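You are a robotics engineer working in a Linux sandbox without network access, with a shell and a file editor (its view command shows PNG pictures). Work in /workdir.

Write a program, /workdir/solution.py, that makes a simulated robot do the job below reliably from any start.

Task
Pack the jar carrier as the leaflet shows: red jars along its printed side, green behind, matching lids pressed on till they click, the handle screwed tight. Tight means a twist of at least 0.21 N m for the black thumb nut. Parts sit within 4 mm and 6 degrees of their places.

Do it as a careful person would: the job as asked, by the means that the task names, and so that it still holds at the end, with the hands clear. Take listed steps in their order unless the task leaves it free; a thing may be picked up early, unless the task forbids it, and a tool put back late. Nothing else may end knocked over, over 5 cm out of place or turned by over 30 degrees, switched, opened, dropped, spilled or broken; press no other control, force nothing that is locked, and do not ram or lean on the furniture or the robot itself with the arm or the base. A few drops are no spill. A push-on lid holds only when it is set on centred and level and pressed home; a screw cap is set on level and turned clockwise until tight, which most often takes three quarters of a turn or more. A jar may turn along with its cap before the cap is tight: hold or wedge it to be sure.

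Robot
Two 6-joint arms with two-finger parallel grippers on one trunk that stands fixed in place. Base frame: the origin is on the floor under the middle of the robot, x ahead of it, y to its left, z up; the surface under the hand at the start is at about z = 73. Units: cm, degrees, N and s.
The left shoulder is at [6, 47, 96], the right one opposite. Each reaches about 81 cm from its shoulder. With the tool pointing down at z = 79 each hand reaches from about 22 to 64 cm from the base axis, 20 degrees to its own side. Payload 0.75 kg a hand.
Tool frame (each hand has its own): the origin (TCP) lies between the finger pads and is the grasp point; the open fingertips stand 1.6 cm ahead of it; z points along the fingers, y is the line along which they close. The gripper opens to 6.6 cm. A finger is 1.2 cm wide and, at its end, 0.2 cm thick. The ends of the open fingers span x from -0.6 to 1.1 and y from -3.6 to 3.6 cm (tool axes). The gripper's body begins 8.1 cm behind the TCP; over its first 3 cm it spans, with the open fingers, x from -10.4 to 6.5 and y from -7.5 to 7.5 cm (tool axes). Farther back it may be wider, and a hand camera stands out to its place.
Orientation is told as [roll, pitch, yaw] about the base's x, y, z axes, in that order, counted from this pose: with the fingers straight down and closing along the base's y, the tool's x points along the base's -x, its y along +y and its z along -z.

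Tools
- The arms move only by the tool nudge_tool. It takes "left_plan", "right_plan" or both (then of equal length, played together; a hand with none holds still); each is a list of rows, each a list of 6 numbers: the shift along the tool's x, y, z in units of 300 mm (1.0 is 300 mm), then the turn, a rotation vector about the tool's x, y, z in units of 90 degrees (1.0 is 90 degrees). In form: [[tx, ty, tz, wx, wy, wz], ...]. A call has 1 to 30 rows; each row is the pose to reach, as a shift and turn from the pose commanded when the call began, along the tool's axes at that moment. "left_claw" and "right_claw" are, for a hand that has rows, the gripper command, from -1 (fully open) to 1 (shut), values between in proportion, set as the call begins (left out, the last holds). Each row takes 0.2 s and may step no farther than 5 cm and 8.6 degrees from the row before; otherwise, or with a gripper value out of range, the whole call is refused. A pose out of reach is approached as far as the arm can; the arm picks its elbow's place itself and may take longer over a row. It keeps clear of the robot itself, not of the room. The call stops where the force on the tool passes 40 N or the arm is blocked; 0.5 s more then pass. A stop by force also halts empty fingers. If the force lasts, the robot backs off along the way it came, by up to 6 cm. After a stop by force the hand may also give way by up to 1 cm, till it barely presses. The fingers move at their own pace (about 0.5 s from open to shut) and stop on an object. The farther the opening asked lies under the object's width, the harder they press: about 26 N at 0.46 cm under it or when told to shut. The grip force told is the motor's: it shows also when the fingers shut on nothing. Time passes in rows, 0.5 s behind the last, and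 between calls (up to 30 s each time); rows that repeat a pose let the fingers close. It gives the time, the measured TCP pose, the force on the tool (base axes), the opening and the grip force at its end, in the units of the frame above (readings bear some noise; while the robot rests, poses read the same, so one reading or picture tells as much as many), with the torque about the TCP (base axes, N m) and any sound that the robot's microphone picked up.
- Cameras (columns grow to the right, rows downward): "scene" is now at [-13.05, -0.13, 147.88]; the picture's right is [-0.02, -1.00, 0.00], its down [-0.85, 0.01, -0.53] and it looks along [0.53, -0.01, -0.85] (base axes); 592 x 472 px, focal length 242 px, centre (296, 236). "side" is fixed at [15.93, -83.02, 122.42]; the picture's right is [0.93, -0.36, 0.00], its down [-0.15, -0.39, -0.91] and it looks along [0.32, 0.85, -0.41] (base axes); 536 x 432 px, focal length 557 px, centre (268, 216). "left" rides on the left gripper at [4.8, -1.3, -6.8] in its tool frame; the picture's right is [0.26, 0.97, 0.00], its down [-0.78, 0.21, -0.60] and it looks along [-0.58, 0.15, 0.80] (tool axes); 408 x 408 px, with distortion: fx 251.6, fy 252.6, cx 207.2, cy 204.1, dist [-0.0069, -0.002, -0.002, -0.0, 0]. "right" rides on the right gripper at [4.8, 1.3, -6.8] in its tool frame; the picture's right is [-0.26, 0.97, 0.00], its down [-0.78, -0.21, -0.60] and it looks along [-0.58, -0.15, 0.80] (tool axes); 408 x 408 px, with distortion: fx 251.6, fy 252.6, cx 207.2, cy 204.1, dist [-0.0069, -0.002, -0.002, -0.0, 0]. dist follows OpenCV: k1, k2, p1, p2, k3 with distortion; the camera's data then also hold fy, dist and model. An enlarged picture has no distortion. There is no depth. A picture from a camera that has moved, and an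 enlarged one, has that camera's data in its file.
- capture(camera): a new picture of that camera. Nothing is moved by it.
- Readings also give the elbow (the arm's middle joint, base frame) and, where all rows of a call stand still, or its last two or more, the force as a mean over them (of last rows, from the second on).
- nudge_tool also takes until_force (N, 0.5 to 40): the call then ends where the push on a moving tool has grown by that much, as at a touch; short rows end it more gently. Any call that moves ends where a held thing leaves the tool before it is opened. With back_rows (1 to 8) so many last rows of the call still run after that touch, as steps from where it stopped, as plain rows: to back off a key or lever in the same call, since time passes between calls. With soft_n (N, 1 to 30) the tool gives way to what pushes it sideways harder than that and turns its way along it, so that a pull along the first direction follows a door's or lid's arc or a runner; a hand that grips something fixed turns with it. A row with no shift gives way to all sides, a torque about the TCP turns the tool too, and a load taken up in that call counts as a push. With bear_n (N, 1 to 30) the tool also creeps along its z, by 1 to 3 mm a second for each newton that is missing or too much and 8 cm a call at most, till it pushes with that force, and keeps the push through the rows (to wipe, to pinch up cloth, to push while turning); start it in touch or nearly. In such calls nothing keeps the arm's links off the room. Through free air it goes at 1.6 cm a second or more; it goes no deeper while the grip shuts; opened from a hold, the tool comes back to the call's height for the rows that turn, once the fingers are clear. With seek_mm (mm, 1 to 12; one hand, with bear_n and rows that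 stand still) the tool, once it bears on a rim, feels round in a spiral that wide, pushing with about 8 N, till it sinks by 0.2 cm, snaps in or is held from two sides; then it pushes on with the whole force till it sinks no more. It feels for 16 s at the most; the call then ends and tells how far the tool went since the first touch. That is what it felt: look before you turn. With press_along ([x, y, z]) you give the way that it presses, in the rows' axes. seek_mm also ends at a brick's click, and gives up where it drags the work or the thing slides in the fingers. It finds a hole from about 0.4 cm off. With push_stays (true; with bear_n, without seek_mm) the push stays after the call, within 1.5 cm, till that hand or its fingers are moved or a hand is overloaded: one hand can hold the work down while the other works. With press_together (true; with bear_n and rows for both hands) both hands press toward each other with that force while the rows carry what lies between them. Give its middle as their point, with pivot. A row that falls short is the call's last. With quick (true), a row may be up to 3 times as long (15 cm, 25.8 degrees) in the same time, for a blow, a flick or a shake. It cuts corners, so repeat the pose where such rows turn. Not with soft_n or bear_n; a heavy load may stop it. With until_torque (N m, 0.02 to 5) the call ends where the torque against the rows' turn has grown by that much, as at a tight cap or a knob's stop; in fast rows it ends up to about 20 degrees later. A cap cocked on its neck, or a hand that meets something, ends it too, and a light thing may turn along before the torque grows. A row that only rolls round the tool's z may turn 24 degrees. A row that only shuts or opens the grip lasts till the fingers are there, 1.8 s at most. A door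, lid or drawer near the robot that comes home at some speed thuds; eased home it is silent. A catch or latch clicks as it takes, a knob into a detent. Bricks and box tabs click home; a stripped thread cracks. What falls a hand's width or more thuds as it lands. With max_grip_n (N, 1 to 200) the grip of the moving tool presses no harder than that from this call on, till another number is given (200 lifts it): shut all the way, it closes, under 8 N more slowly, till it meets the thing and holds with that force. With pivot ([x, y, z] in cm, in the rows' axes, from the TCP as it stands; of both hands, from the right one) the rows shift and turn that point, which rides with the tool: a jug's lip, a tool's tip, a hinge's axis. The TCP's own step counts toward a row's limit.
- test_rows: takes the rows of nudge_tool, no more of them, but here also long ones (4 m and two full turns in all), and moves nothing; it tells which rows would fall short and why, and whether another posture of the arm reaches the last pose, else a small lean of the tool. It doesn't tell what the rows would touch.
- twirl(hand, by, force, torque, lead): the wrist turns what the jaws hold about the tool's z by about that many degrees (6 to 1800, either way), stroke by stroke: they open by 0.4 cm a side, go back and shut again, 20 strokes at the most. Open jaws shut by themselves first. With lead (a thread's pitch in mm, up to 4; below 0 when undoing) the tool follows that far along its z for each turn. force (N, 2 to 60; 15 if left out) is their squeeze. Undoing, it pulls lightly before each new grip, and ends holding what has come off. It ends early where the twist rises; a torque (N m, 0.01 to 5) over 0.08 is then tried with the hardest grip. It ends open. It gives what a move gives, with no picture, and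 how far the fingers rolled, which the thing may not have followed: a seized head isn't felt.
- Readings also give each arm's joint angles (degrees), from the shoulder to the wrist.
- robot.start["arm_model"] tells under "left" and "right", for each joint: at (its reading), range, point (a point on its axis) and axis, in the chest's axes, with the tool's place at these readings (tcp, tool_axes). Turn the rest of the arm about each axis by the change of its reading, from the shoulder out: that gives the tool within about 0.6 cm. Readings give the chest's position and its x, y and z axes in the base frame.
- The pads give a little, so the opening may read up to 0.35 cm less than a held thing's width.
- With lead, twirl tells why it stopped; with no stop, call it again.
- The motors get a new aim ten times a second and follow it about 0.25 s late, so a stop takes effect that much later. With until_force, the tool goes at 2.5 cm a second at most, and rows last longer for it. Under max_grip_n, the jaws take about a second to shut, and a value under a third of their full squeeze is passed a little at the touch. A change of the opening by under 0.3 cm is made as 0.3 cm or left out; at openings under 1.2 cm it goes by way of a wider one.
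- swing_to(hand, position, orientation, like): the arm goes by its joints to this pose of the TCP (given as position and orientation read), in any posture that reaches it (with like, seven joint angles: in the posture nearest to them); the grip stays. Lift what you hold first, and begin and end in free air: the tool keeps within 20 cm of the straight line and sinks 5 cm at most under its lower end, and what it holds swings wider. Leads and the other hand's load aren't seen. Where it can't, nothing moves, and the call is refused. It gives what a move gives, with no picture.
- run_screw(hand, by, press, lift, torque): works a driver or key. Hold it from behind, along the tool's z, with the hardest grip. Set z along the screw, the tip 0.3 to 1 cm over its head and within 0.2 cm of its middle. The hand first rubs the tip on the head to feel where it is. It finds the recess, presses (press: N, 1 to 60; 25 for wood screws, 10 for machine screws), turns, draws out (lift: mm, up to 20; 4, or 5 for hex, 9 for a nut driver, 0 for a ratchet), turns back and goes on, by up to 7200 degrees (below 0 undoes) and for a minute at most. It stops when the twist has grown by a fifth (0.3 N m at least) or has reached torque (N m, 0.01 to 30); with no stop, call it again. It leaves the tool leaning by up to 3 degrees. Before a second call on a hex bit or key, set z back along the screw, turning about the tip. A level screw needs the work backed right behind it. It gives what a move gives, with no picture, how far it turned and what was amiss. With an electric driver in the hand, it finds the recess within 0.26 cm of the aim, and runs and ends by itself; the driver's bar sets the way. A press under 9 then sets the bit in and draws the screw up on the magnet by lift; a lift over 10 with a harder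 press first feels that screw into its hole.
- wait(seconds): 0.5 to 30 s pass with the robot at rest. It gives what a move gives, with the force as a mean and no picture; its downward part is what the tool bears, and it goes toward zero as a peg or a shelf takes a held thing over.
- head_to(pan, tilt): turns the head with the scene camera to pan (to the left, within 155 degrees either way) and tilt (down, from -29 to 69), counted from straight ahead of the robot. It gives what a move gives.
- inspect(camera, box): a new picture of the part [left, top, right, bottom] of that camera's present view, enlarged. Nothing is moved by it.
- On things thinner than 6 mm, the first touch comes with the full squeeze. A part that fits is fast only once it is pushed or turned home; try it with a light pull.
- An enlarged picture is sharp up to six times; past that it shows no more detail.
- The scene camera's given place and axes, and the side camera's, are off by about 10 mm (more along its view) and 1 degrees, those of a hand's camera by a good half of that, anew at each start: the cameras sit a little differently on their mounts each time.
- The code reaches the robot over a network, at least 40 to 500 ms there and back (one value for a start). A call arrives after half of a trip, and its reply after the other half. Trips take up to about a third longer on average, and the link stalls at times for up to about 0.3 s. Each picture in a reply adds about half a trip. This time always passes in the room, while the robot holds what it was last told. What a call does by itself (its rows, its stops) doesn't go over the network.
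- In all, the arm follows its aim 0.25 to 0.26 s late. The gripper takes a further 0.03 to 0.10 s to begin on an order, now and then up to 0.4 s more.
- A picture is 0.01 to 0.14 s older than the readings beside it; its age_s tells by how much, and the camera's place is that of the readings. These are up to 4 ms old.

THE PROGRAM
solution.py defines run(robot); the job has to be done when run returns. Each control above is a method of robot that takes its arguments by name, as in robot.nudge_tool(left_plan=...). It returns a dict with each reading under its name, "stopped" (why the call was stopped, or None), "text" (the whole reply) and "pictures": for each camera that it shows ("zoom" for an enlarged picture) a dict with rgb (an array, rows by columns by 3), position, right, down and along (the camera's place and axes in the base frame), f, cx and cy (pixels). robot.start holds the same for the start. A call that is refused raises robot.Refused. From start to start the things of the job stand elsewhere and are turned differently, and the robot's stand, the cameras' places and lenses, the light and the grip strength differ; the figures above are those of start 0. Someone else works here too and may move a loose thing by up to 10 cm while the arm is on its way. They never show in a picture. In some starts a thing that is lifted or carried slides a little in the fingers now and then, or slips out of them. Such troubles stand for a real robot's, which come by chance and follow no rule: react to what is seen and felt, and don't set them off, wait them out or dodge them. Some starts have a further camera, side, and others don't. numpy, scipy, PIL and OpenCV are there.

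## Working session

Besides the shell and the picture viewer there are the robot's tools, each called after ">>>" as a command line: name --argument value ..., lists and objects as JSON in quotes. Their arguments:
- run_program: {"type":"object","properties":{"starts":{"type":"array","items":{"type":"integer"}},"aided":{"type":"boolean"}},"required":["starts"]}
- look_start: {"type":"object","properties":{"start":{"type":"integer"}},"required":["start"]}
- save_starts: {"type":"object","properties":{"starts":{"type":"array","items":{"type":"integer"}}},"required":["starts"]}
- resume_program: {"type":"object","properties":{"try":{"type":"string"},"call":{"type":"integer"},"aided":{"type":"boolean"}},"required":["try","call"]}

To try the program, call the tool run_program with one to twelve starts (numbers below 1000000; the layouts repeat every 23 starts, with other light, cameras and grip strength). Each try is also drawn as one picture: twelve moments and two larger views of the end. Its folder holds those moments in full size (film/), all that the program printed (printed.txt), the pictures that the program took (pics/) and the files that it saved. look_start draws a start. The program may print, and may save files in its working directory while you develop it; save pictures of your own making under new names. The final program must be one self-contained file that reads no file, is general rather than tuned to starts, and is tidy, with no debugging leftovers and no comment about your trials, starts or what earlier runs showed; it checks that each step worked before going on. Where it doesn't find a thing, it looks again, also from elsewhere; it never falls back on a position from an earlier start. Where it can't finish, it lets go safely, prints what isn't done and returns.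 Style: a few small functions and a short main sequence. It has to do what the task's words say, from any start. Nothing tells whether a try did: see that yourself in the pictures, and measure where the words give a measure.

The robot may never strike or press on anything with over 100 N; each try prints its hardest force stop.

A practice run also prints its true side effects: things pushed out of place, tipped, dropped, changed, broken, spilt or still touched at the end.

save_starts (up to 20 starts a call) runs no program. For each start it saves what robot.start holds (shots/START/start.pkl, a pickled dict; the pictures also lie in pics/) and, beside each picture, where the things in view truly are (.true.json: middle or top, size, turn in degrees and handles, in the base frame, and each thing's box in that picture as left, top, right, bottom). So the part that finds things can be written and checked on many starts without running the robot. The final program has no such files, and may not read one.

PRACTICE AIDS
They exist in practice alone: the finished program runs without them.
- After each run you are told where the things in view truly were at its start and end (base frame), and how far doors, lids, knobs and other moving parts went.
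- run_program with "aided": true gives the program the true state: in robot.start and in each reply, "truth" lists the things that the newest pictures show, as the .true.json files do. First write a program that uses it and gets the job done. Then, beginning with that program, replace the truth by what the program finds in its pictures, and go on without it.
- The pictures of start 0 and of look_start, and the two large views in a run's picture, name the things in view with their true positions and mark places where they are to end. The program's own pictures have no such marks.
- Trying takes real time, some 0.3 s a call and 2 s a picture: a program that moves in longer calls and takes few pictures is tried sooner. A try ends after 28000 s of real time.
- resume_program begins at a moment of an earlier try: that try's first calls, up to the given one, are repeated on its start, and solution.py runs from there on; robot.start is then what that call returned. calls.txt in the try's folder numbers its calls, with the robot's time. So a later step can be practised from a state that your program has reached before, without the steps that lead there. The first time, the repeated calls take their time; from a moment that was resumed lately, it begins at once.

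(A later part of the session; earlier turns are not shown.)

```bash
cd /workdir; cat src/d_world.py
```

```text
# ---------------------------------------------------------------- the things on the table

COUNTS = {"carrier": 1, "jar": 6, "lid": 6, "rack": 1, "long divider": 1, "short divider": 2, "handle": 1, "nut": 2}
LEAST_MERIT = {"carrier": 0.45, "jar": 0.45, "lid": 0.75, "handle": 0.7, "rack": 0.45, "nut": 0.72}
SLACK = spread(0.08, 0.18)
SCENE_DOUBT = spread((1.2, 1.2, 1.8), 1.0)
GROUND = np.array([[(x, y, TABLE) for y in range(-56, 57)] for x in range(24, 86)], float)
BARE_GUESS = np.array([(x, y, TABLE) for x in range(36, 68) for y in range(-34, 35)], float)


class Hand:
    """What is believed about one arm: its joints, its tool and its camera."""

    def __init__(self, belief, name, start):
        self.name, self.joints, parent = name, [], None
        for degrees in (1.0, 0.6, 0.6, 2.3, 1.6, 2.8):
            parent = Node(belief, parent, np.eye(4), np.zeros((6, 6)))
            about = [degrees if axis == JOINT_AXES[len(self.joints)] else 0.05 for axis in "xyz"]
            parent.fade(0.0, spread(0.04, about))
            self.joints.append(parent)
        self.tool = Node(belief, parent, shift(WRIST) @ turn("y", 90), SLACK)
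        self.read = tool_at(start[name + "_position"], start[name + "_orientation"])
        mount = inv(self.read) @ camera_pose(start["pictures"][name])
        self.camera = Node(belief, self.tool, mount, spread((0.45, 0.45, 0.7), 0.5))
        self.take(start)

    def take(self, reply):
        self.width = reply[self.name + "_gripper_width"]
        self.follow(tool_at(reply[self.name + "_position"], reply[self.name + "_orientation"]))

    def follow(self, read):
        """Moves the believed arm to where the motors read the tool."""
        moved = untwist(inv(self.read) @ read)
        keep = np.exp(-norm(moved[:3]) / 25 - norm(moved[3:]) / 1.5)
        self.tool.fade(keep, (1 - keep ** 2) * SLACK)
        self.read, self.angles = read, joints_for(self.name, read)
        for node, axis, angle, link in zip(self.joints, JOINT_AXES, self.angles, (0,) + LINKS):
            node.base = (frame(shoulder(self.name)) if node.parent is None else shift(link)) @ turn(axis, angle)

    def view(self, picture):
        self.follow(camera_pose(picture) @ inv(self.camera.base))
        return View(picture, self.camera)

    def angles_for(self, pose):
        """What the joints will read when the tool truly has this pose."""
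        errors, angles = [twist(node.belief.mean[node.slot]) for node in self.joints], joints_for(self.name, pose)
        for _ in range(3):
            true = frame(shoulder(self.name))
            for error, axis, angle, link in zip(errors, JOINT_AXES, angles, (0,) + LINKS):
                true = true @ shift(link) @ turn(axis, angle) @ error
            angles = joints_for(self.name, pose @ inv(true @ self.tool.local) @ joint_frames(self.name, angles)[-1])
        return angles

    def hulls(self, camera):
        """The parts of this arm that may stand in a camera's way."""
        hulls = [apply(self.tool.pose, corners) for corners in gripper_hulls(self.name, self.width)]
        return hulls[:4] if camera is self.camera else hulls + [apply(j.pose, LINK_HULL) for j in self.joints[1:3]]

    def calibrate_mount(self, view):
        """Finds where the camera sits on the gripper from the outline of the empty fingers."""
        edges = []
        for corners in (finger_corners(self.width, side) for side in (-1, 1)):
            edges += [line(corners[i], corners[i] + 0.7 * (corners[i + 4] - corners[i]), 0.15) for i in (1, 3)]
            edges.append(line(corners[0], corners[3], 0.15)[1:-1])
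        edges = np.vstack(edges)
        shifts = twists(steps(1.6, 0.08), steps(1.6, 0.08), steps(2.4, 0.24), 0, 0, 0)
        best = shifts[view.edge_scores(inv(self.camera.local @ shifts), edges, 70).argmax()]
        belief, prior = self.camera.belief, self.camera.belief.mean.copy()
        belief.mean[self.camera.slot] += untwist(best)
        sight = Sight(view, self.tool, edges[view.at(view.free, view.project(apply(self.tool.pose, edges[:, :3])))])
        cov = fit_sights(belief, [sight], prior, (8, 6, 4, 3, 2, 2, 1.5))
        belief.mean, belief.cov = (belief.mean, cov) if sight.support > 0.7 else (prior, belief.cov)
        return sight.support > 0.7


class World:
    """Finds the things in pictures and keeps track of them."""

    def __init__(self, start):
        self.belief, self.things = Belief(), []
        self.scene = Node(self.belief, None, camera_pose(start["pictures"]["scene"]), SCENE_DOUBT)
        self.hands = {name: Hand(self.belief, name, start) for name in SIDE}

    def known(self, kind=None):
        return [thing for thing in self.things if not thing.lost and kind in (None, thing.kind)]

    @property
    def carrier(self):
        return next(thing for thing in self.things if thing.kind == "carrier")

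    def mask_robot(self, view):
        for hand in self.hands.values():
            view.free &= ~view.cover(hand.hulls(view.camera), 0.15 if view.camera is hand.camera else 0.5)

    def explained(self, view, but=None, margin=0.2):
        """A mask of the pixels that known things account for."""
        return view.cover([apply(pose, solid.corners) for shape, pose in self.bodies(but) for solid in shape.solids],
                          margin)

    def paints(self, view):
        if view.paints is None:
            bare = view.project(BARE_GUESS)
            clear = view.at(view.free & ~self.explained(view), bare)
            view.learn_paints(bare[clear] if clear.sum() > 10 else np.argwhere(view.free)[::50, ::-1])
        return view.paints

    def paint(self, view, name, points):
        return view.at(self.paints(view)[name], view.project(points))

    def visible(self, view, points, others):
        """Which of these points the camera sees past the (shape, pose) pairs."""
        camera = view.camera.pose
        seen = apply(inv(camera), points)
        shown = view.at(view.free, view.pixels(seen)) & (seen[:, 2] > 2) & (points[:, 2] > TABLE - 0.1)
        for shape, pose in others:
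            local, eye = apply(inv(pose), points[shown]), apply(inv(pose), camera[:3, 3])
            rays = (local - eye) / norm(local - eye, axis=1, keepdims=True)
            if shown.any() and norm(np.cross(rays, eye), axis=1).min() < norm(shape.corners, axis=1).max():
                shown[shown] = ~np.any([solid.hides(eye, local) for solid in shape.solids], 0)
        return shown

    def bodies(self, but=None):
        return [(thing.shape, thing.pose) for thing in self.known() if thing is not but]

    def sight(self, view, node, shape, pose, others):
        """The edges that the view should show of a shape at this pose, or None if they are too few."""
        edges = shape.outline(apply(inv(pose), view.camera.pose[:3, 3]))
        shown = self.visible(view, apply(pose, edges[:, :3]), others + [(shape, pose)])
        return Sight(view, node, edges[shown], shown.mean()) if shown.sum() >= 14 else None

    def sights(self, view):
        bodies = dict(zip(self.known(), self.bodies()))
        sights = (self.sight(view, thing, *body, [b for t, b in bodies.items() if t is not thing])
                  for thing, body in bodies.items())
        return [sight for sight in sights if sight]

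    def aim(self, view):
        """Searches a hand camera's pose, where that is too uncertain for edges to be matched at once."""
        sights = [s for s in self.sights(view) if not s.node.holder] if view.camera is not self.scene else []
        if not sights:
            return False
        camera, moves = view.camera.pose, view.camera.relative_jacobian(self.carrier)
        edges = np.vstack([np.c_[apply(s.node.pose, s.edges[:, :3]), s.edges[:, 3:] @ s.node.pose[:3, :3].T]
                           for s in sights])
        points, doubt = thinned(edges[:, :3], 50), moves @ self.belief.cov @ moves.T + spread(0.01, 0.01)
        flow = [view.pixels(apply(inv(camera @ twist(1e-4 * axis)), points)) - view.project(points) for axis in np.eye(6)]
        flow = np.reshape(flow, (6, -1)) / 1e-4
        stiffness = flow @ flow.T / len(points)
        blur = np.sqrt(np.trace(stiffness @ doubt))
        if blur < 1.5:
            return False
        random, best = np.random.default_rng(0), np.zeros((1, 6))
        for pixels, count in ((np.inf, int(min(12000, 500 * blur))), (5, 3000), (3, 2000), (2, 1500), (1, 1000)):
            scatter = 1.5 * inv(inv(doubt) + 6 * stiffness / pixels ** 2)
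            tries = np.resize(best, (count, 6)) + random.multivariate_normal(np.zeros(6), scatter, count)
            tries = np.vstack([best, tries])
            best = tries[np.argsort(-view.edge_scores(inv(camera @ twists_from(tries)), edges, 300))[:int(count / 60)]]
        steer(view.camera, self.carrier, best[0])
        return True

    def fit(self, views):
        """Fits the belief's mean to these views. Gives the sights, and the share of their edges that are met."""
        prior = self.belief.mean.copy()
        if any([self.aim(view) for view in views]):
            fit_sights(self.belief, [s for view in views for s in self.sights(view)], prior, (5, 4))
        sights = [s for view in views for s in self.sights(view)]
        fit_sights(self.belief, sights, prior, (5, 4, 3, 2))
        return sights, sum(s.support * len(s.edges) for s in sights) / max(1, sum(len(s.edges) for s in sights))

    def update(self, views):
        """Takes in what these views show. Gives the support for each thing that they should show well."""
        belief, tries, tool = self.belief, [], views[0].camera.parent
        prior, cov = belief.mean.copy(), belief.cov.copy()
        for extra in (0, 1, 9) if tool else (0,):
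            belief.mean, belief.cov = prior.copy(), cov.copy()
            if extra:
                tool.fade(1.0, extra * spread(0.3, 0.7))
            sights, met = self.fit(views)
            tries.append((met - 0.03 * extra ** 0.5, sights, belief.mean, belief.cov))
            if met > 0.72:
                break
        met, sights, belief.mean, belief.cov = max(tries, key=lambda attempt: attempt[0])
        good = [s for s in sights if s.support > 0.5 and met > 0.45]
        belief.cov = fit_sights(belief, good, prior, (2, 2))
        support = {}
        for sight in sights:
            if sight in good:
                self.note_colour(sight.view, sight.node)
            if sight.share > 0.2:
                support[sight.node] = max(support.get(sight.node, 0), sight.support)
        return support

    def note_colour(self, view, thing):
        if thing.kind in ("jar", "lid"):
            points = apply(thing.pose, LABEL if thing.kind == "jar" else thing.shape.spots)
            points = points[self.visible(view, points, self.bodies())]
            thing.redness += np.sum(self.paint(view, "red", points) - self.paint(view, "green", points))

    def overlaps(self, shape, poses, but):
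        """Which of these poses put the shape where a known thing is."""
        spots = apply(poses, shape.spots)[..., :2]
        taken = np.zeros(len(poses), bool)
        for other, pose in self.bodies(but):
            if other is not SHAPES["rack"] or shape.round:
                planes = ConvexHull(apply(pose, other.corners)[:, :2]).equations
                taken |= ((spots @ planes[:, :2].T + planes[:, 2]).max(-1) < 0.1).any(1)
        return taken

    def best_fits(self, view, shape, poses, edges, doubt, apart, tries, thing=None):
        """The best fits, as (support, pose), of a shape among these poses, tried so many cm apart."""
        poses = poses[np.argsort(-view.edge_scores(inv(view.camera.pose) @ poses, edges))[:3000]]
        fits, others = [], self.bodies(thing)
        while len(poses) and tries:
            sight = self.sight(view, None, shape, poses[0], others)
            if sight and sight.share > 0.12:
                pose = sight.refine(poses[0], doubt)
                fits.append((sight.support, pose))
            ends = apply(poses, shape.corners[[0, -1]])
            poses, tries = poses[norm(ends - ends[0], axis=2).max(1) > apart], tries - 1
        return sorted(fits, key=lambda fit: -fit[0])

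    def refind(self, views, thing):
        """Searches near the believed pose of a thing that fits poorly. Tells whether it found a better one."""
        sights = [self.sight(view, thing, thing.shape, thing.pose, self.bodies(thing)) for view in views]
        sight = max(filter(None, sights), key=lambda s: len(s.edges) * s.view.f ** 0.5, default=None)
        if sight is None:
            return False
        sight.measure(thing.pose, 2)
        if thing.holder:
            tool = thing.holder.tool.pose
            poses = tool @ twists(steps(1.5, 0.15), 0, steps(2.0, 0.15), 0, steps(36, 2), 0) @ thing.local
        else:
            yaws = 0 if thing.shape.round else steps(6, 1)
            poses = thing.pose @ twists(steps(1.8, 0.15), steps(1.8, 0.15), 0, 0, 0, yaws)
        fits = self.best_fits(sight.view, thing.shape, poses, sight.edges, thing.play(), 0.45, 6, thing)
        if not fits or fits[0][0] < max(sight.support + 0.08, 0.55):
            return False
        thing.put(fits[0][1], thing.play() * (1 if thing.parent else 25), thing.parent)
        return True

    def track(self, views, things):
        """Updates the belief, and searches again for those of the things that fit poorly."""
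        support = self.update(views)
        moved = [thing for thing in things if support.get(thing, 1) < 0.75 and self.refind(views, thing)]
        return self.update(views) if moved else support

    def likely_poses(self, view, shape):
        """Poses all over the table where the shape's paint shows and no known thing stands."""
        step, paints = 0.35 if shape.round else 0.9, self.paints(view)
        scale = view.f / norm(view.camera.pose[:3, 3] - (50, 0, TABLE))
        grid = twists(np.arange(28, 80, step), np.arange(-48, 48, step), TABLE, 0, 0, 0)
        pixels = view.project(grid[:, :3, 3])
        grid = grid[view.at(view.free, pixels) & (view.at(cv2.blur(paints["table"], (int(9 * scale),) * 2), pixels) > 0.1)]
        if shape.round:
            poses = grid[self.paint(view, shape.paint, apply(grid, shape.spots)).mean(1) > 0.6]
            if shape is SHAPES["jar"]:
                label = view.project(apply(poses, LABEL[LABEL[:, 0] < -1]))
                poses = poses[view.at(np.maximum(paints["bright"], self.explained(view)), label).mean(1) > 0.15]
            return poses[~self.overlaps(shape, poses, None)]
        rims, to_camera = shape.rims(), inv(view.camera.pose)
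        grid = grid[~self.overlaps(SHAPES["nut"], grid, None)]
        poses = np.vstack([grid @ turn("z", yaw) for yaw in np.arange(-90, 90, 5)])
        poses = poses[np.argsort(-view.warm_rims(to_camera @ poses, thinned(rims, 40), 0.7 * scale))[:2000]]
        poses = poses[~self.overlaps(shape, poses, None)][:300]
        poses = (poses[:, None] @ twists((-0.3, 0, 0.3), (-0.3, 0, 0.3), 0, 0, 0, (-1.7, 0, 1.7))).reshape(-1, 4, 4)
        return poses[np.argsort(-view.warm_rims(to_camera @ poses, thinned(rims, 100), 0.3 * scale))[:1500]]

    def stands_out(self, view, shape, pose):
        """From 0 to 1: whether the shape there covers pixels of its own and has bare table around it."""
        hulls, unexplained = [apply(pose, solid.corners) for solid in shape.solids], ~self.explained(view)
        body = view.cover(hulls, 0) & view.free
        halo = view.cover(hulls, 1.0) & ~view.cover(hulls, 0.3) & view.free & unexplained
        if not body.any() or not halo.any():
            return 0.0
        merit = ramp(unexplained[body].mean(), 0.15, 0.4) * ramp(self.paints(view)["table"][halo].mean(), 0, 0.4)
        if shape.round:
            return merit
        return merit * ramp(view.warm_rims(inv(view.camera.pose) @ pose[None], shape.rims(), 2.5)[0], 0.2, 0.7)

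    def labelled(self, view, pose):
        """From 0 to 1: whether a jar at this pose would show a label's colours."""
        points = apply(pose, LABEL)
        points = points[self.visible(view, points, self.bodies() + [(SHAPES["jar"], pose)])]
        return ramp(self.paint(view, "bright", points).mean(), 0, 0.4) if len(points) > 2 else 0.7

    def merit(self, view, shape, support, pose):
        merit = support * self.stands_out(view, shape, pose)
        return merit * (0.5 + 0.5 * self.labelled(view, pose)) if shape is SHAPES["jar"] else merit

    def discover(self, views, kind, count, least):
        """Looks all over the table for things of a kind, and admits the likeliest till there are `count`."""
        shape, found = FULL_RACK if kind == "rack" else SHAPES[kind], []
        doubt, apart = (on_table(0.5, 0), 2) if shape.round else (on_table(0.5, 3), 1)
        while len(self.known(kind)) < count:
            found = [fit for fit in found if not self.overlaps(shape, fit[-1][None], None)[0]]
            if max((self.merit(*fit) for fit in found), default=0) < min(least + 0.2, 0.9):
                found = [(view, shape, *fit) for view in views for fit in self.best_fits(
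                    view, shape, self.likely_poses(view, shape), shape.edges, doubt, apart, 2 * count + 8)]
            merit, pose = max(((self.merit(*fit), fit[-1]) for fit in found), key=lambda m: m[0], default=(0, None))
            if merit < least:
                break
            thing = self.admit(kind, pose, on_table(20, 0 if shape.round else 30))
            for divider, place in RACKED if kind == "rack" else ():
                self.admit(divider, pose @ place, spread((0.05, 0.3, 0.01), (1, 0.05, 0.5)), thing)

    def level_camera(self, halves):
        """Fits the scene camera's height and slant to the clearest round things."""
        for kind in ("jar", "lid"):
            self.discover(halves, kind, 4, 0.3)
        for _ in range(2):
            self.update(halves)
            self.scene.put(self.scene.pose, SCENE_DOUBT)
            for thing in self.known():
                thing.put(thing.pose, on_table(20, 0))
        for thing in self.known():
            thing.lost = True
        for view in halves:
            view.paints = None

    def survey(self, halves, whole, strict=1.0):
        """Finds whatever is missing in enlarged pictures of the table."""
        for kind, least in LEAST_MERIT.items():
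            self.discover(halves if SHAPES[kind].round else [whole], kind, COUNTS[kind], least * strict)
        self.track(halves, self.known())

    def map_ground(self, view):
        """Notes how deep each cm of the table's plane lies in bare table (above 0) or in something foreign."""
        bare = np.maximum(self.paints(view)["table"], self.explained(view, margin=0.5))
        bare = view.at(np.where(view.free, bare, 0.5).astype(np.float32), view.project(GROUND))
        inside = (cv2.blur(bare, (2, 2)) > 0.7).astype(np.uint8)
        self.ground = cv2.distanceTransform(inside, cv2.DIST_L2, 5) - cv2.distanceTransform(1 - inside, cv2.DIST_L2, 5)
        self.front = min(apply(pose, shape.corners)[:, 0].min() for shape, pose in self.bodies()) - 2

    def ground_at(self, points):
        index = np.rint(points[..., :2] - GROUND[0, 0, :2]).astype(int).clip(0, np.subtract(GROUND.shape[:2], 1))
        return self.ground[index[..., 0], index[..., 1]]

    def admit(self, kind, pose, doubt, parent=None):
        lost = [thing for thing in self.things if thing.lost and thing.kind == kind]
        thing = lost[0] if lost else Thing(self.belief, kind)
        self.things += [] if lost else [thing]
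        thing.put(pose, doubt, parent)
        thing.lost, thing.packed, thing.holder, thing.redness = False, False, None, 0.0
        return thing
```

```bash
cd /workdir; cat src/e_planning.py; cat dev/z_debug.py; cat dev/tools.py dev/lib.py
```

```text
# ---------------------------------------------------------------- planning

REACH, NEAR, NEVER = 59.6, 2.0, 1e3
WIDTHS = {"jar": 5.0, "lid": 5.2, "nut": 2.94, "handle": 2.2, "long divider": 0.5, "short divider": 0.5}
LIFTS = {"carrier": 3.0, "long divider": 12.0, "short divider": 5.5, "jar": 6.0, "lid": 3.0, "handle": 4.5, "nut": 3.0}
LEAN_GAINS = {"long divider": 4.7, "short divider": 6.0, "jar": 9.0, "lid": 8.0, "handle": 6.0, "nut": 0.0}
LEANS = (0, 8, 15, 21, 27, 33, 38, 43)
Grasp = namedtuple("Grasp", "tool width cost")
Plan = namedtuple("Plan", "cost hand grasp source goal")
Step = namedtuple("Step", "kind colour place hand")
STEPS = ([Step("long divider", "", shift(0, 0, FLOOR), "right")]
         + [Step("short divider", "", standing(0, y, 90, FLOOR), "right") for y in (CELL_X, -CELL_X)]
         + [Step(kind, colour, shift(x, y * SIDE[hand], z), hand)
            for kind, z, hand in (("jar", FLOOR, "left"), ("lid", FLOOR + LID_SEAT, "right"))
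            for colour, x in (("green", CELL_X), ("red", -CELL_X)) for y in (-CELL_Y, 0, CELL_Y)]
         + [Step("handle", "", shift(0, 0, POST_TOP), "left")]
         + [Step("nut", "", shift(0, STUD_Y * side, HANDLE_TOP), hand) for hand, side in SIDE.items()])


def pinch(x, y, low, heading, lean):
    """The tool's pose with its fingertips about (x, y), reaching down to `low`, and leaning toward the heading."""
    height = low + 0.6 * np.cos(np.radians(lean)) + 0.48 * abs(np.sin(np.radians(lean)))
    return standing(x, y, heading, height) @ turn("y", -lean) @ DOWN @ shift(-PAD_X, 0, 0.6 - TIP)


@functools.cache
def grasps(kind, upright=False):
    """The ways to hold a thing, in its own frame."""
    if kind == "carrier":
        spots = [(-6.75, y, 2.7, heading, 0.8, 0.1 * abs(y)) for y in (-7, -5, -2, 0, 2, 5, 7) for heading in (-90, 90)]
        spots += [(x, y, 2.7, 0, 1.8, 1.5) for x in (-5.2, -4) for y in (-STUD_Y, STUD_Y)]
        spots += [(0, y, 8.0, heading, 2.2, 2.5) for y in (-STUD_Y, STUD_Y) for heading in (-90, 90)]
    elif SHAPES[kind].round:
        lows = {"jar": (3.0, 3.6, 4.15), "lid": (0.25,), "nut": (0.55,)}[kind]
        spots = [(0, 0, low, 0, WIDTHS[kind], 1.2 * (low - lows[0])) for low in lows]
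    else:
        offsets = {"handle": range(-4, 3), "long divider": range(-3, 4), "short divider": (-4.5, -3.7, -3, -2, -1.2)}
        spots = [(0, y, 0.25 if kind == "handle" else 1.8, 90, WIDTHS[kind], 0.08 * y * y) for y in offsets[kind]]
    return [Grasp(pinch(x, y, low, heading, lean), width, cost + lean / 25 + (lean / 35) ** 4)
            for x, y, low, heading, width, cost in spots for lean in ((0,) if upright else LEANS)]


def stances(kind, pose):
    """The poses in which a thing looks just the same."""
    step = 360 if kind == "carrier" else 15 if SHAPES[kind].round else 180
    return np.array([pose @ turn("z", angle) for angle in range(0, 360, step)])


@functools.cache
def gripper_points(hand, width):
    """Points on the gripper, and the room that each of them needs."""
    hulls = gripper_hulls(hand, width)
    fingers = np.vstack([np.vstack([corners, skin(corners, 0.45)]) for corners in hulls[:2]])
    body = np.vstack([np.vstack([corners, skin(corners, 1.1)]) for corners in hulls[2:]])
    return np.vstack([fingers, body]), np.r_[np.full(len(fingers), 0.08), np.full(len(body), 0.4)]


def gaps_to(bodies, points, needs=0.0):
    """For each body and each row of points, the least gap between them, up to NEAR."""
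    gaps, needs = np.full((len(bodies), len(points)), NEAR), np.broadcast_to(needs, points.shape[:2])
    rows, columns = np.nonzero(points[..., 2] < TABLE + STUD_TOP + 2 * NEAR)
    points, needs = points[rows, columns], needs[rows, columns]
    for gap, (shape, pose) in zip(gaps, bodies):
        corners = apply(pose, shape.corners)
        near = np.flatnonzero(points[:, 2] < corners[:, 2].max() + NEAR + 0.4)
        near = near[(np.abs(points[near, :2] - pose[:2, 3]) < shape.radius + NEAR + 0.4).all(1)]
        local = apply(inv(pose), points[near])
        np.minimum.at(gap, rows[near], np.min([solid.gaps(local) for solid in shape.solids], 0) - needs[near])
    return gaps


@contextlib.contextmanager
def supposing(thing, pose, gone=()):
    """For a while, the thing is believed to have this pose and the others to be gone."""
    base = thing.base
    thing.base = thing.local @ inv(thing.pose) @ pose @ inv(thing.local) @ base
    for other in gone:
        other.lost = True
    try:
        yield
    finally:
        thing.base = base
        for other in gone:
            other.lost = False


def heading_of(hand, tool):
    """The direction of the arm, and how far the gripper is turned from it."""
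    wrist = wrist_reach(hand, tool)
    arm = np.degrees(np.arctan2(wrist[..., 1], wrist[..., 0]))
    return arm, (np.degrees(np.arctan2(-tool[..., 0, 1], tool[..., 1, 1])) - arm + 180) % 360 - 180


def within_reach(hand, tool):
    """The same pose, drawn level toward the shoulder if it is out of reach."""
    wrist = wrist_reach(hand, tool)
    excess = max(0.0, 1 - np.sqrt(REACH ** 2 - wrist[2] ** 2) / norm(wrist[:2]))
    return shift(*(-excess * wrist[:2])) @ tool


def raised(pose, z):
    return shift(0, 0, z - pose[2, 3]) @ pose


def sweep(hand, start, end, step):
    """Poses after `start` up to `end`, about `step` cm apart, with the wrist on a straight line."""
    headings = [sum(heading_of(hand, pose)) for pose in (start, end)]
    first, last = (turn("z", -heading) @ frame(rotation=pose[:3, :3]) for heading, pose in zip(headings, (start, end)))
    bend = untwist(inv(first) @ last)
    count = int(max(norm(end[:3, 3] - start[:3, 3]) / step, abs(headings[1] - headings[0]) / (2.2 * step),
                    np.degrees(norm(bend)) / (2 * step))) + 1
    poses = []
    for share in np.arange(1, count + 1) / count:
        wrist = shoulder(hand) + (1 - share) * wrist_reach(hand, start) + share * wrist_reach(hand, end)
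        heading = (1 - share) * headings[0] + share * headings[1]
        poses.append(frame(wrist) @ turn("z", heading) @ first @ twist(share * bend) @ shift(0, 0, WRIST))
    return poses


class Planner:
    """Chooses grasps, paths and places from what the world is believed to be."""

    def __init__(self, world):
        self.world = world

    def costs(self, hand, tools, widths, bodies, lift):
        """How awkward each tool pose is, if it is to be left straight upward by `lift`."""
        reach = np.maximum(*(norm(wrist_reach(hand, shift(0, 0, z) @ tools), axis=1) for z in (0, lift)))
        twisted = np.abs(heading_of(hand, tools)[1])
        costs = np.where((reach > REACH) | (twisted > 140), NEVER, ramp(reach, 56.5, REACH) ** 2 + (twisted / 110) ** 2)
        for width in set(widths[costs < NEVER]):
            rows = np.flatnonzero((costs < NEVER) & (widths == width))
            points, needs = gripper_points(hand, round(width, 1))
            points = apply(tools[rows], points)
            height = points[..., 2] - TABLE
            gaps = np.vstack([gaps_to(bodies, points, needs), (height[:, needs > 0.1].min(1) - 0.5).clip(None, NEAR)])
            foreign = (1.5 - self.world.ground_at(points)).clip(0, 4) * ramp(-height, -22, -6) * (points[..., 0] > self.world.front)
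            costs[rows] += np.where(gaps < 0, NEVER, 0.8 / (gaps.clip(0) + 0.15) - 0.8 / (NEAR + 0.15)).sum(0)
            costs[rows] += foreign.max(1)
        return costs

    def stance_costs(self, hand, thing, pose, options, room):
        """For each grasp, the cost of the best stance of the thing at this pose, and that stance."""
        poses = stances(thing.kind, pose)
        tools = np.vstack([poses @ grasp.tool for grasp in options])
        widths = np.repeat([min(6.6, grasp.width + room) for grasp in options], len(poses))
        with supposing(thing, pose):
            bodies = self.world.bodies(thing if thing.shape.round else None)
        lift = LIFTS[thing.kind] if self.in_carrier(pose) else min(3.0, LIFTS[thing.kind])
        costs = self.costs(hand, tools, widths, bodies, lift).reshape(len(options), -1)
        return costs.min(1), poses[costs.argmin(1)]

    def in_carrier(self, pose):
        return (np.abs(apply(inv(self.world.carrier.pose), pose[:3, 3])[:2]) < (7.15, 11.45)).all()

    def ends(self, thing, pose, room, upright=False):
        return {hand: self.stance_costs(hand, thing, pose, grasps(thing.kind, upright), room) for hand in SIDE}

    def join(self, thing, sources, goals, upright=False):
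        """The best plan between a source and a goal, both as `ends` gives them."""
        options = grasps(thing.kind, upright)
        return min((Plan(grasp.cost + sources[hand][0][k] + goals[hand][0][k], hand, grasp, sources[hand][1][k],
                         goals[hand][1][k]) for hand in SIDE for k, grasp in enumerate(options)), key=lambda p: p.cost)

    def direct(self, thing, goal):
        upright = thing.kind == "nut" and self.in_carrier(goal)
        return self.join(thing, self.ends(thing, thing.pose, 1.4, upright), self.ends(thing, goal, 0.8, upright), upright)

    def free_spots(self, thing, hands, reserved, count=12):
        """Roomy spots on the bare table that these hands reach with little lean, the best first."""
        spots = GROUND.reshape(-1, 3)
        spots = spots[np.abs(spots[:, 1]) < 40]
        spots = spots[(self.world.ground_at(spots) > thing.shape.radius + 1.5) & (spots[:, 0] > self.world.front + thing.shape.radius)]
        rim = ring(thing.shape.radius, 0.5, 12)[:, :3]
        near, far = (gaps_to(self.world.bodies(thing) + reserved, spots[:, None] + rim * (k, k, 1)) for k in (1, 1 + 2 / thing.shape.radius))
        excess = sum((norm(spots[:, :2] - shoulder(hand)[:2], axis=1) - 56).clip(0) for hand in hands)
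        costs = (NEVER * (near.min(0) < 0.8) + (2 * NEAR - near - far).sum(0) + 0.05 * excess ** 2
                 + 0.04 * norm(spots - thing.pose[:3, 3], axis=1))
        chosen = []
        while len(chosen) < count and costs.min() < NEVER:
            chosen.append(spots[costs.argmin()])
            costs[norm(spots - chosen[-1], axis=1) < 3.5] = NEVER
        return [frame(spot) for spot in chosen]

    def via_table(self, thing, goal, hand, reserved=()):
        """The best plan to set a thing down where that hand can take it on, to `goal` if one is given."""
        upright, plans = thing.kind == "nut", []
        sources = self.ends(thing, thing.pose, 1.4)
        goals = None if goal is None else self.ends(thing, goal, 0.8, upright)
        first = min(SIDE, key=lambda name: sources[name][0].min() - 2 * (name == hand))
        for spot in self.free_spots(thing, {first, hand}, list(reserved)):
            there = self.ends(thing, spot, 1.4)
            plan, onward = self.join(thing, sources, there), self.ends(thing, spot, 1.4, True) if upright else there
            rest = onward[hand][0].min() if goal is None else self.join(thing, onward, goals, upright).cost
            plans.append(plan._replace(cost=plan.cost + rest))
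        return min(plans, key=lambda plan: plan.cost, default=Plan(NEVER, *[None] * 4))

    def strain(self, poses, steps):
        """Roughly how hard these steps are to reach, for each pose of the carrier."""
        total = 0.0
        for step in steps:
            places, height = apply(poses, step.place[None, :3, 3])[:, 0], step.place[2, 3] + LIFTS[step.kind] + 22
            free = np.sqrt(REACH ** 2 - (TABLE + height - shoulder("left")[2]) ** 2) + LEAN_GAINS[step.kind]
            spare = {hand: free - norm(places[:, :2] - shoulder(hand)[:2], axis=1) for hand in SIDE}
            total += np.min([ramp(-spare[hand], -4, 0) ** 2 + 8 * ramp(-spare[hand], -0.5, 0.5) + (-spare[hand]).clip(0)
                             + 2.0 * (hand != step.hand) for hand in SIDE], 0)
        return total

    def slide(self, poses):
        """The carrier's poses on its way to each of these."""
        start, shares = self.world.carrier.pose, np.linspace(0.15, 1, 8)
        return np.array([[start @ twist(share * untwist(inv(start) @ pose)) for share in shares] for pose in poses])

    def work_poses(self, steps):
        """Poses for the carrier as (cost, pose, things in the way), the best first."""
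        carrier = self.world.carrier
        poses = twists(np.arange(43, 56), np.arange(-12, 13), TABLE, 0, 0, yaw_of(carrier.pose) + np.arange(-16, 17, 4))
        poses = poses[np.argsort(self.strain(poses, steps))[:700]]
        rim = carrier.shape.solids[0].edges[:, :3]
        rim = rim[rim[:, 2] > FLOOR - 0.01][::3]
        loose = [thing for thing in self.world.known() if carrier not in thing.chain()]
        gaps = gaps_to([(t.shape, t.pose) for t in loose], apply(self.slide(poses), rim).reshape(len(poses), -1, 3))
        gaps += (1.0 - gaps_to([(t.shape, t.pose) for t in loose], apply(carrier.pose, rim)[None])).clip(0, 0.6)
        prices = np.array([[{"nut": 1.0, "lid": 2.0, "jar": 3.0}.get(thing.kind, NEVER)] for thing in loose])
        moves = np.array([untwist(inv(carrier.pose) @ pose) for pose in poses])
        costs = (self.strain(poses, steps) + np.where(gaps < 0.9, prices, 0.5 * (NEAR - gaps.clip(None, NEAR))).sum(0)
                 + 0.1 * norm(moves[:, :3], axis=1) + 6 * np.abs(moves[:, 5])
                 + NEVER * (apply(poses, rim)[..., 0].min(1) < self.world.front + 1))
        while costs.min() < NEVER:
            best = costs.argmin()
            yield costs[best], poses[best], [thing for thing, gap in zip(loose, gaps[:, best]) if gap < 0.9]
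            costs[norm(moves[:, [0, 1, 5]] * (1, 1, 12) - moves[best, [0, 1, 5]] * (1, 1, 12), axis=1) < 1.8] = NEVER

    def route(self, hand, start, end, width, load=None, step=3.0):
        """Legs of poses from `start` up, across and down to `end`, as low as is safe."""
        points, needs = gripper_points(hand, round(width, 1))
        if load:
            points, needs = np.vstack([points, apply(load.local, load.shape.skin)]), np.r_[needs, np.zeros(len(load.shape.skin))]
        lowest = min(start[2, 3], end[2, 3])
        for z in np.r_[np.arange(lowest, TABLE + 26, 1.5), TABLE + 26]:
            first, last = (within_reach(hand, raised(pose, max(z, pose[2, 3]))) for pose in (start, end))
            across = sweep(hand, first, last, 1.5)
            swept = apply(np.array([first] + across), points)
            room = np.minimum(gaps_to(self.world.bodies(load), swept, needs).min(0), swept[..., 2].min(1) - TABLE)
            away = norm(np.array([first] + across)[:, None, :2, 3] - [start[:2, 3], end[:2, 3]], axis=2).min(1)
            foreign = (self.world.ground_at(swept) < 0) & (swept[..., 2] < TABLE + 12) & (swept[..., 0] > self.world.front)
            if (room >= 0.9 + 0.9 * ramp(away, 0, 6)).all() and not foreign[away > 6].any():
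                break
        return [sweep(hand, a, b, step) for a, b in ((start, first), (first, last), (last, end)) if norm(a - b) > 0.05]

# ================= debug hooks (dev only)
import os, pickle, time, traceback
np.set_printoptions(suppress=True, linewidth=200, precision=2)
DBG = dict(n=0, calls=0, truth=None, t=0.0, pics=True, packer=None)
LOGF = open("log.txt", "w")
def dbg(*a):
    print(f"{DBG['calls']:4d} {DBG['t']:6.1f}", *a, file=LOGF, flush=True)
class Spy:
    def __init__(s, robot): s.r = robot; s.start = robot.start; s.Refused = robot.Refused
    def __getattr__(s, name):
        def call(**k):
            r = getattr(s.r, name)(**k); DBG["calls"] += 1
            if "truth" in r: DBG["truth"] = r["truth"]
            if "time" in r: DBG["t"] = r["time"]
            if name not in ("capture", "inspect"):
                extra = [l for l in r["text"].split("\n") if l.strip() and not l.startswith(("left_", "right_", "time", "chest", "head pan", "truth", "left joints", "right joints"))]
                if extra: dbg("   TEXT", name, " | ".join(extra)[:600])
            return r
        return call
def overlay(view, w, scale=2):
    im = cv2.resize(view.rgb, None, fx=scale, fy=scale, interpolation=cv2.INTER_CUBIC)
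    for s in w.sights(view):
        for p in view.project(apply(s.node.pose, s.edges[:, :3])):
            cv2.circle(im, tuple(np.round(((p + .5) * scale - .5) * 16).astype(int).tolist()), 12, (255, 0, 255) if s.node.holder else (0, 255, 255), -1, cv2.LINE_AA, 4)
    return im
def fmt(pose):
    v = untwist(pose); return f"[{v[0]:.2f} {v[1]:.2f} {v[2]:.2f} | {np.degrees(v[3]):.1f} {np.degrees(v[4]):.1f} {np.degrees(v[5]):.1f}]"
def wrap(cls, name, after=None, before=None):
    if not hasattr(cls, name): return
    old = getattr(cls, name)
    def new(self, *a, **k):
        st = before(self, *a, **k) if before else None
        r = old(self, *a, **k)
        if after: after(self, r, st, *a, **k)
        return r
    setattr(cls, name, new)
def _track_b(w, views, things): return [(t, t.pose, inv(views[0].camera.pose) @ t.pose) for t in things], views[0].camera.pose
def _track_a(w, r, st, views, things):
    DBG["n"] += 1; v = views[0]; cam = "scene" if v.camera is w.scene else [h.name for h in w.hands.values() if h.camera is v.camera][0]
    s = "; ".join(f"{t} {r.get(t, -1):.2f} d{v.camera.pose[:3, :3] @ ((inv(v.camera.pose) @ t.pose)[:3, 3] - rel[:3, 3])}" + (f" tilt {tilt_of(t.pose):.1f}" if t.holder else "") for t, p, rel in st[0][:3])
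    low = [f"{t}:{x:.2f}" for t, x in r.items() if x < 0.5]
    dbg(f"  look#{DBG['n']} {cam} mean {np.mean(list(r.values()) or [0]):.2f} n{len(r)}", s, "LOW" if low else "", *low)
    if DBG["pics"]:
        cv2.imwrite(f"o{DBG['n']:03d}_{cam}.jpg", overlay(v, w)[..., ::-1], [1, 85])
        pickle.dump(dict(cam=v.camera.pose, f=v.f, centre=v.centre, things=[(t.kind, t.pose, bool(t.holder)) for t in w.known()], call=DBG["calls"], tools={n: (h.tool.pose, h.width) for n, h in w.hands.items()}), open(f"o{DBG['n']:03d}_{cam}.pkl", "wb"))
wrap(World, "track", _track_a, _track_b)
def _move_a(arm, r, st, *legs, **k):
    tgt = legs[-1][-1]
    dbg(f" move {arm.name[0]} {[len(l) for l in legs]} to {tgt[:3, 3]} lean {180 - tilt_of(tgt):.0f} err {arm.pose[:3, 3] - tgt[:3, 3]} {np.degrees(norm(untwist(inv(tgt) @ arm.pose)[3:])):.1f} dq {arm.hand.angles - arm.hand.angles_for(tgt)} drag {arm.drag.astype(int)} F {arm.reading('contact_force')} w {arm.hand.width}")
wrap(Arm, "move", _move_a)
wrap(Arm, "grip", lambda arm, r, st, *a, **k: dbg(f" grip {arm.name[0]} {a} w {arm.hand.width} f {arm.reading('grasp_force')} F {arm.reading('contact_force')}"))
wrap(Packer, "pick", None, lambda p, arm, thing, plan: dbg(f"PICK {thing} {arm.name} at {thing.pose[:2, 3]} cost {plan.cost:.1f} lean {180 - tilt_of(plan.grasp.tool):.0f} tcp {plan.grasp.tool[:3, 3]}"))
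for _n in ("pull", "put_on_table", "insert", "seat", "release", "set_aside", "recover", "find_things", "tighten", "press_lid"):
    wrap(Packer, _n, None, lambda p, *a, _n=_n, **k: dbg(_n.upper(), *[x[:3, 3] if isinstance(x, np.ndarray) else x for x in a if isinstance(x, (np.ndarray, Thing))]))
def truth_report(p):
    T = DBG["truth"]
    if not T: return
    c = [t for t in T if t["name"] == "jar carrier"]
    if not c: return
    C = standing(*c[0]["centre"][:2], c[0]["yaw"] + 90); dbg("   TRUE carrier", c[0]["centre"], c[0]["yaw"] + 90, "believed", p.world.carrier.pose[:2, 3], round(yaw_of(p.world.carrier.pose), 1))
    for t in T:
        q = apply(inv(C), np.array(t["centre"]))
        if t is not c[0] and abs(q[0]) < 8 and abs(q[1]) < 12: dbg("   TRUE", t["name"], q, "yaw", t["yaw"] - c[0]["yaw"], "tilt", t["tilt"], t["foot_top_z"])
def _pack_b(p, step):
    k = [i for i, s in enumerate(STEPS) if s is step][0]; dbg(f"STEP {k} {step.colour} {step.kind}")
    state = dict(world=p.world, overview=p.overview, arms={n: {k: v for k, v in vars(a).items() if k != "robot"} for n, a in p.arms.items()}, calls=DBG["calls"], other={k: v for k, v in vars(p).items() if k not in ("robot", "world", "planner", "arms", "overview")})
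    class P(pickle.Pickler):
        def persistent_id(s, o):
            if isinstance(o, type) and o.__name__ in globals() and globals()[o.__name__] is o and o.__module__ == World.__module__: return ("cls", o.__name__)
            if isinstance(o, Shape): return ("shape", [k for k, v in SHAPES.items() if v is o][0])
    P(open(f"state{k}.pkl", "wb")).dump(state)
wrap(Packer, "pack", lambda p, r, st, step: truth_report(p), _pack_b)
def load_state(p, path):
    class U(pickle.Unpickler):
        def persistent_load(s, i): return globals()[i[1]] if i[0] == "cls" else SHAPES[i[1]]
    st = U(open(path, "rb")).load(); p.world = st["world"]; p.overview = st["overview"]; p.planner = Planner(p.world); DBG["calls"] = st["calls"]; vars(p).update(st["other"])
    for n, a in p.arms.items(): vars(a).update(st["arms"][n])
_run = run
def run(robot):
    t0 = time.time()
    try:
        if RESUME:
            p = Packer.__new__(Packer); p.robot = Spy(robot); p.arms = {n: Arm.__new__(Arm) for n in SIDE}
            for a in p.arms.values(): a.robot = p.robot
            load_state(p, RESUME[0]); resumed(p, RESUME[1])
        else:
            _run(Spy(robot))
    except Exception:
        dbg(traceback.format_exc()); print(traceback.format_exc()[-500:])
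    print("calls", DBG["calls"], "sim", DBG["t"], "real", round(time.time() - t0))
def resumed(p, k):
    for number, step in enumerate(STEPS):
        if k <= number < STOP: p.pack(step)
exec(open('dev/lib.py').read())
def overlay(view,w,scale=1):
    im=cv2.resize(view.rgb,None,fx=scale,fy=scale,interpolation=cv2.INTER_CUBIC); im[~cv2.resize(view.free.astype(np.uint8),None,fx=scale,fy=scale).astype(bool)]//=2
    for s in w.sights(view):
        for p in view.project(apply(s.node.pose,s.edges[:,:3])): cv2.circle(im,tuple(np.round(((p+.5)*scale-.5)*16).astype(int)),10,(0,255,255),-1,cv2.LINE_AA,4)
    return im
def errs(w,truth):
    T=np.array([t['centre'][:2] for t in truth]); K=[t['name'].split()[-1] for t in truth]
    P=np.array([t.pose[:2,3] for t in w.known()]); N=np.array([t.kind.split()[-1] for t in w.known()])
    off=np.zeros(2); c=K.index('carrier'); off=w.carrier.pose[:2,3]-T[c]
    I=[np.argmin(norm(P-t-off,axis=1)+100*(N!=k)) for t,k in zip(T,K)]
    D=P[I]-T; A=P[I]-P[I].mean(0); B=T-T.mean(0); a=np.arctan2((B[:,0]*A[:,1]-B[:,1]*A[:,0]).sum(),(A*B).sum())
    R=turn('z',np.degrees(a))[:2,:2]; res=A-B@R.T
    col=sum(w.known()[i].colour!={'smooth':'red','crunchy':'green','red':'red','green':'green'}.get(t['name'].split()[0],'') for i,t in zip(I,truth))
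    return f"off {D.mean(0).round(1)} rot {np.degrees(a):.1f} worst {norm(res,axis=1).max():.2f} {K[norm(res,axis=1).argmax()]} col {col}"
def load(n):
    L=pickle.load(open(glob.glob(f'runs/00[78]_start{n}/log.pkl')[0],'rb')); w=World(L['start'])
    E=[e for e in L['log'] if e['tag'] in('half','all')]; w.scene.base=camera_pose(E[0]['pic'])
    for h in w.hands.values(): h.take(E[0]['read'])
    V=[View(e['pic'],w.scene) for e in E]
    for v in V: w.mask_robot(v)
    return L,w,V
import sys,pickle,glob,time,os
for f in sorted(glob.glob('/workdir/src/[a-y]_*.py')): exec(compile(open(f).read(),f,'exec'))
np.set_printoptions(suppress=True,linewidth=200,precision=3)
```

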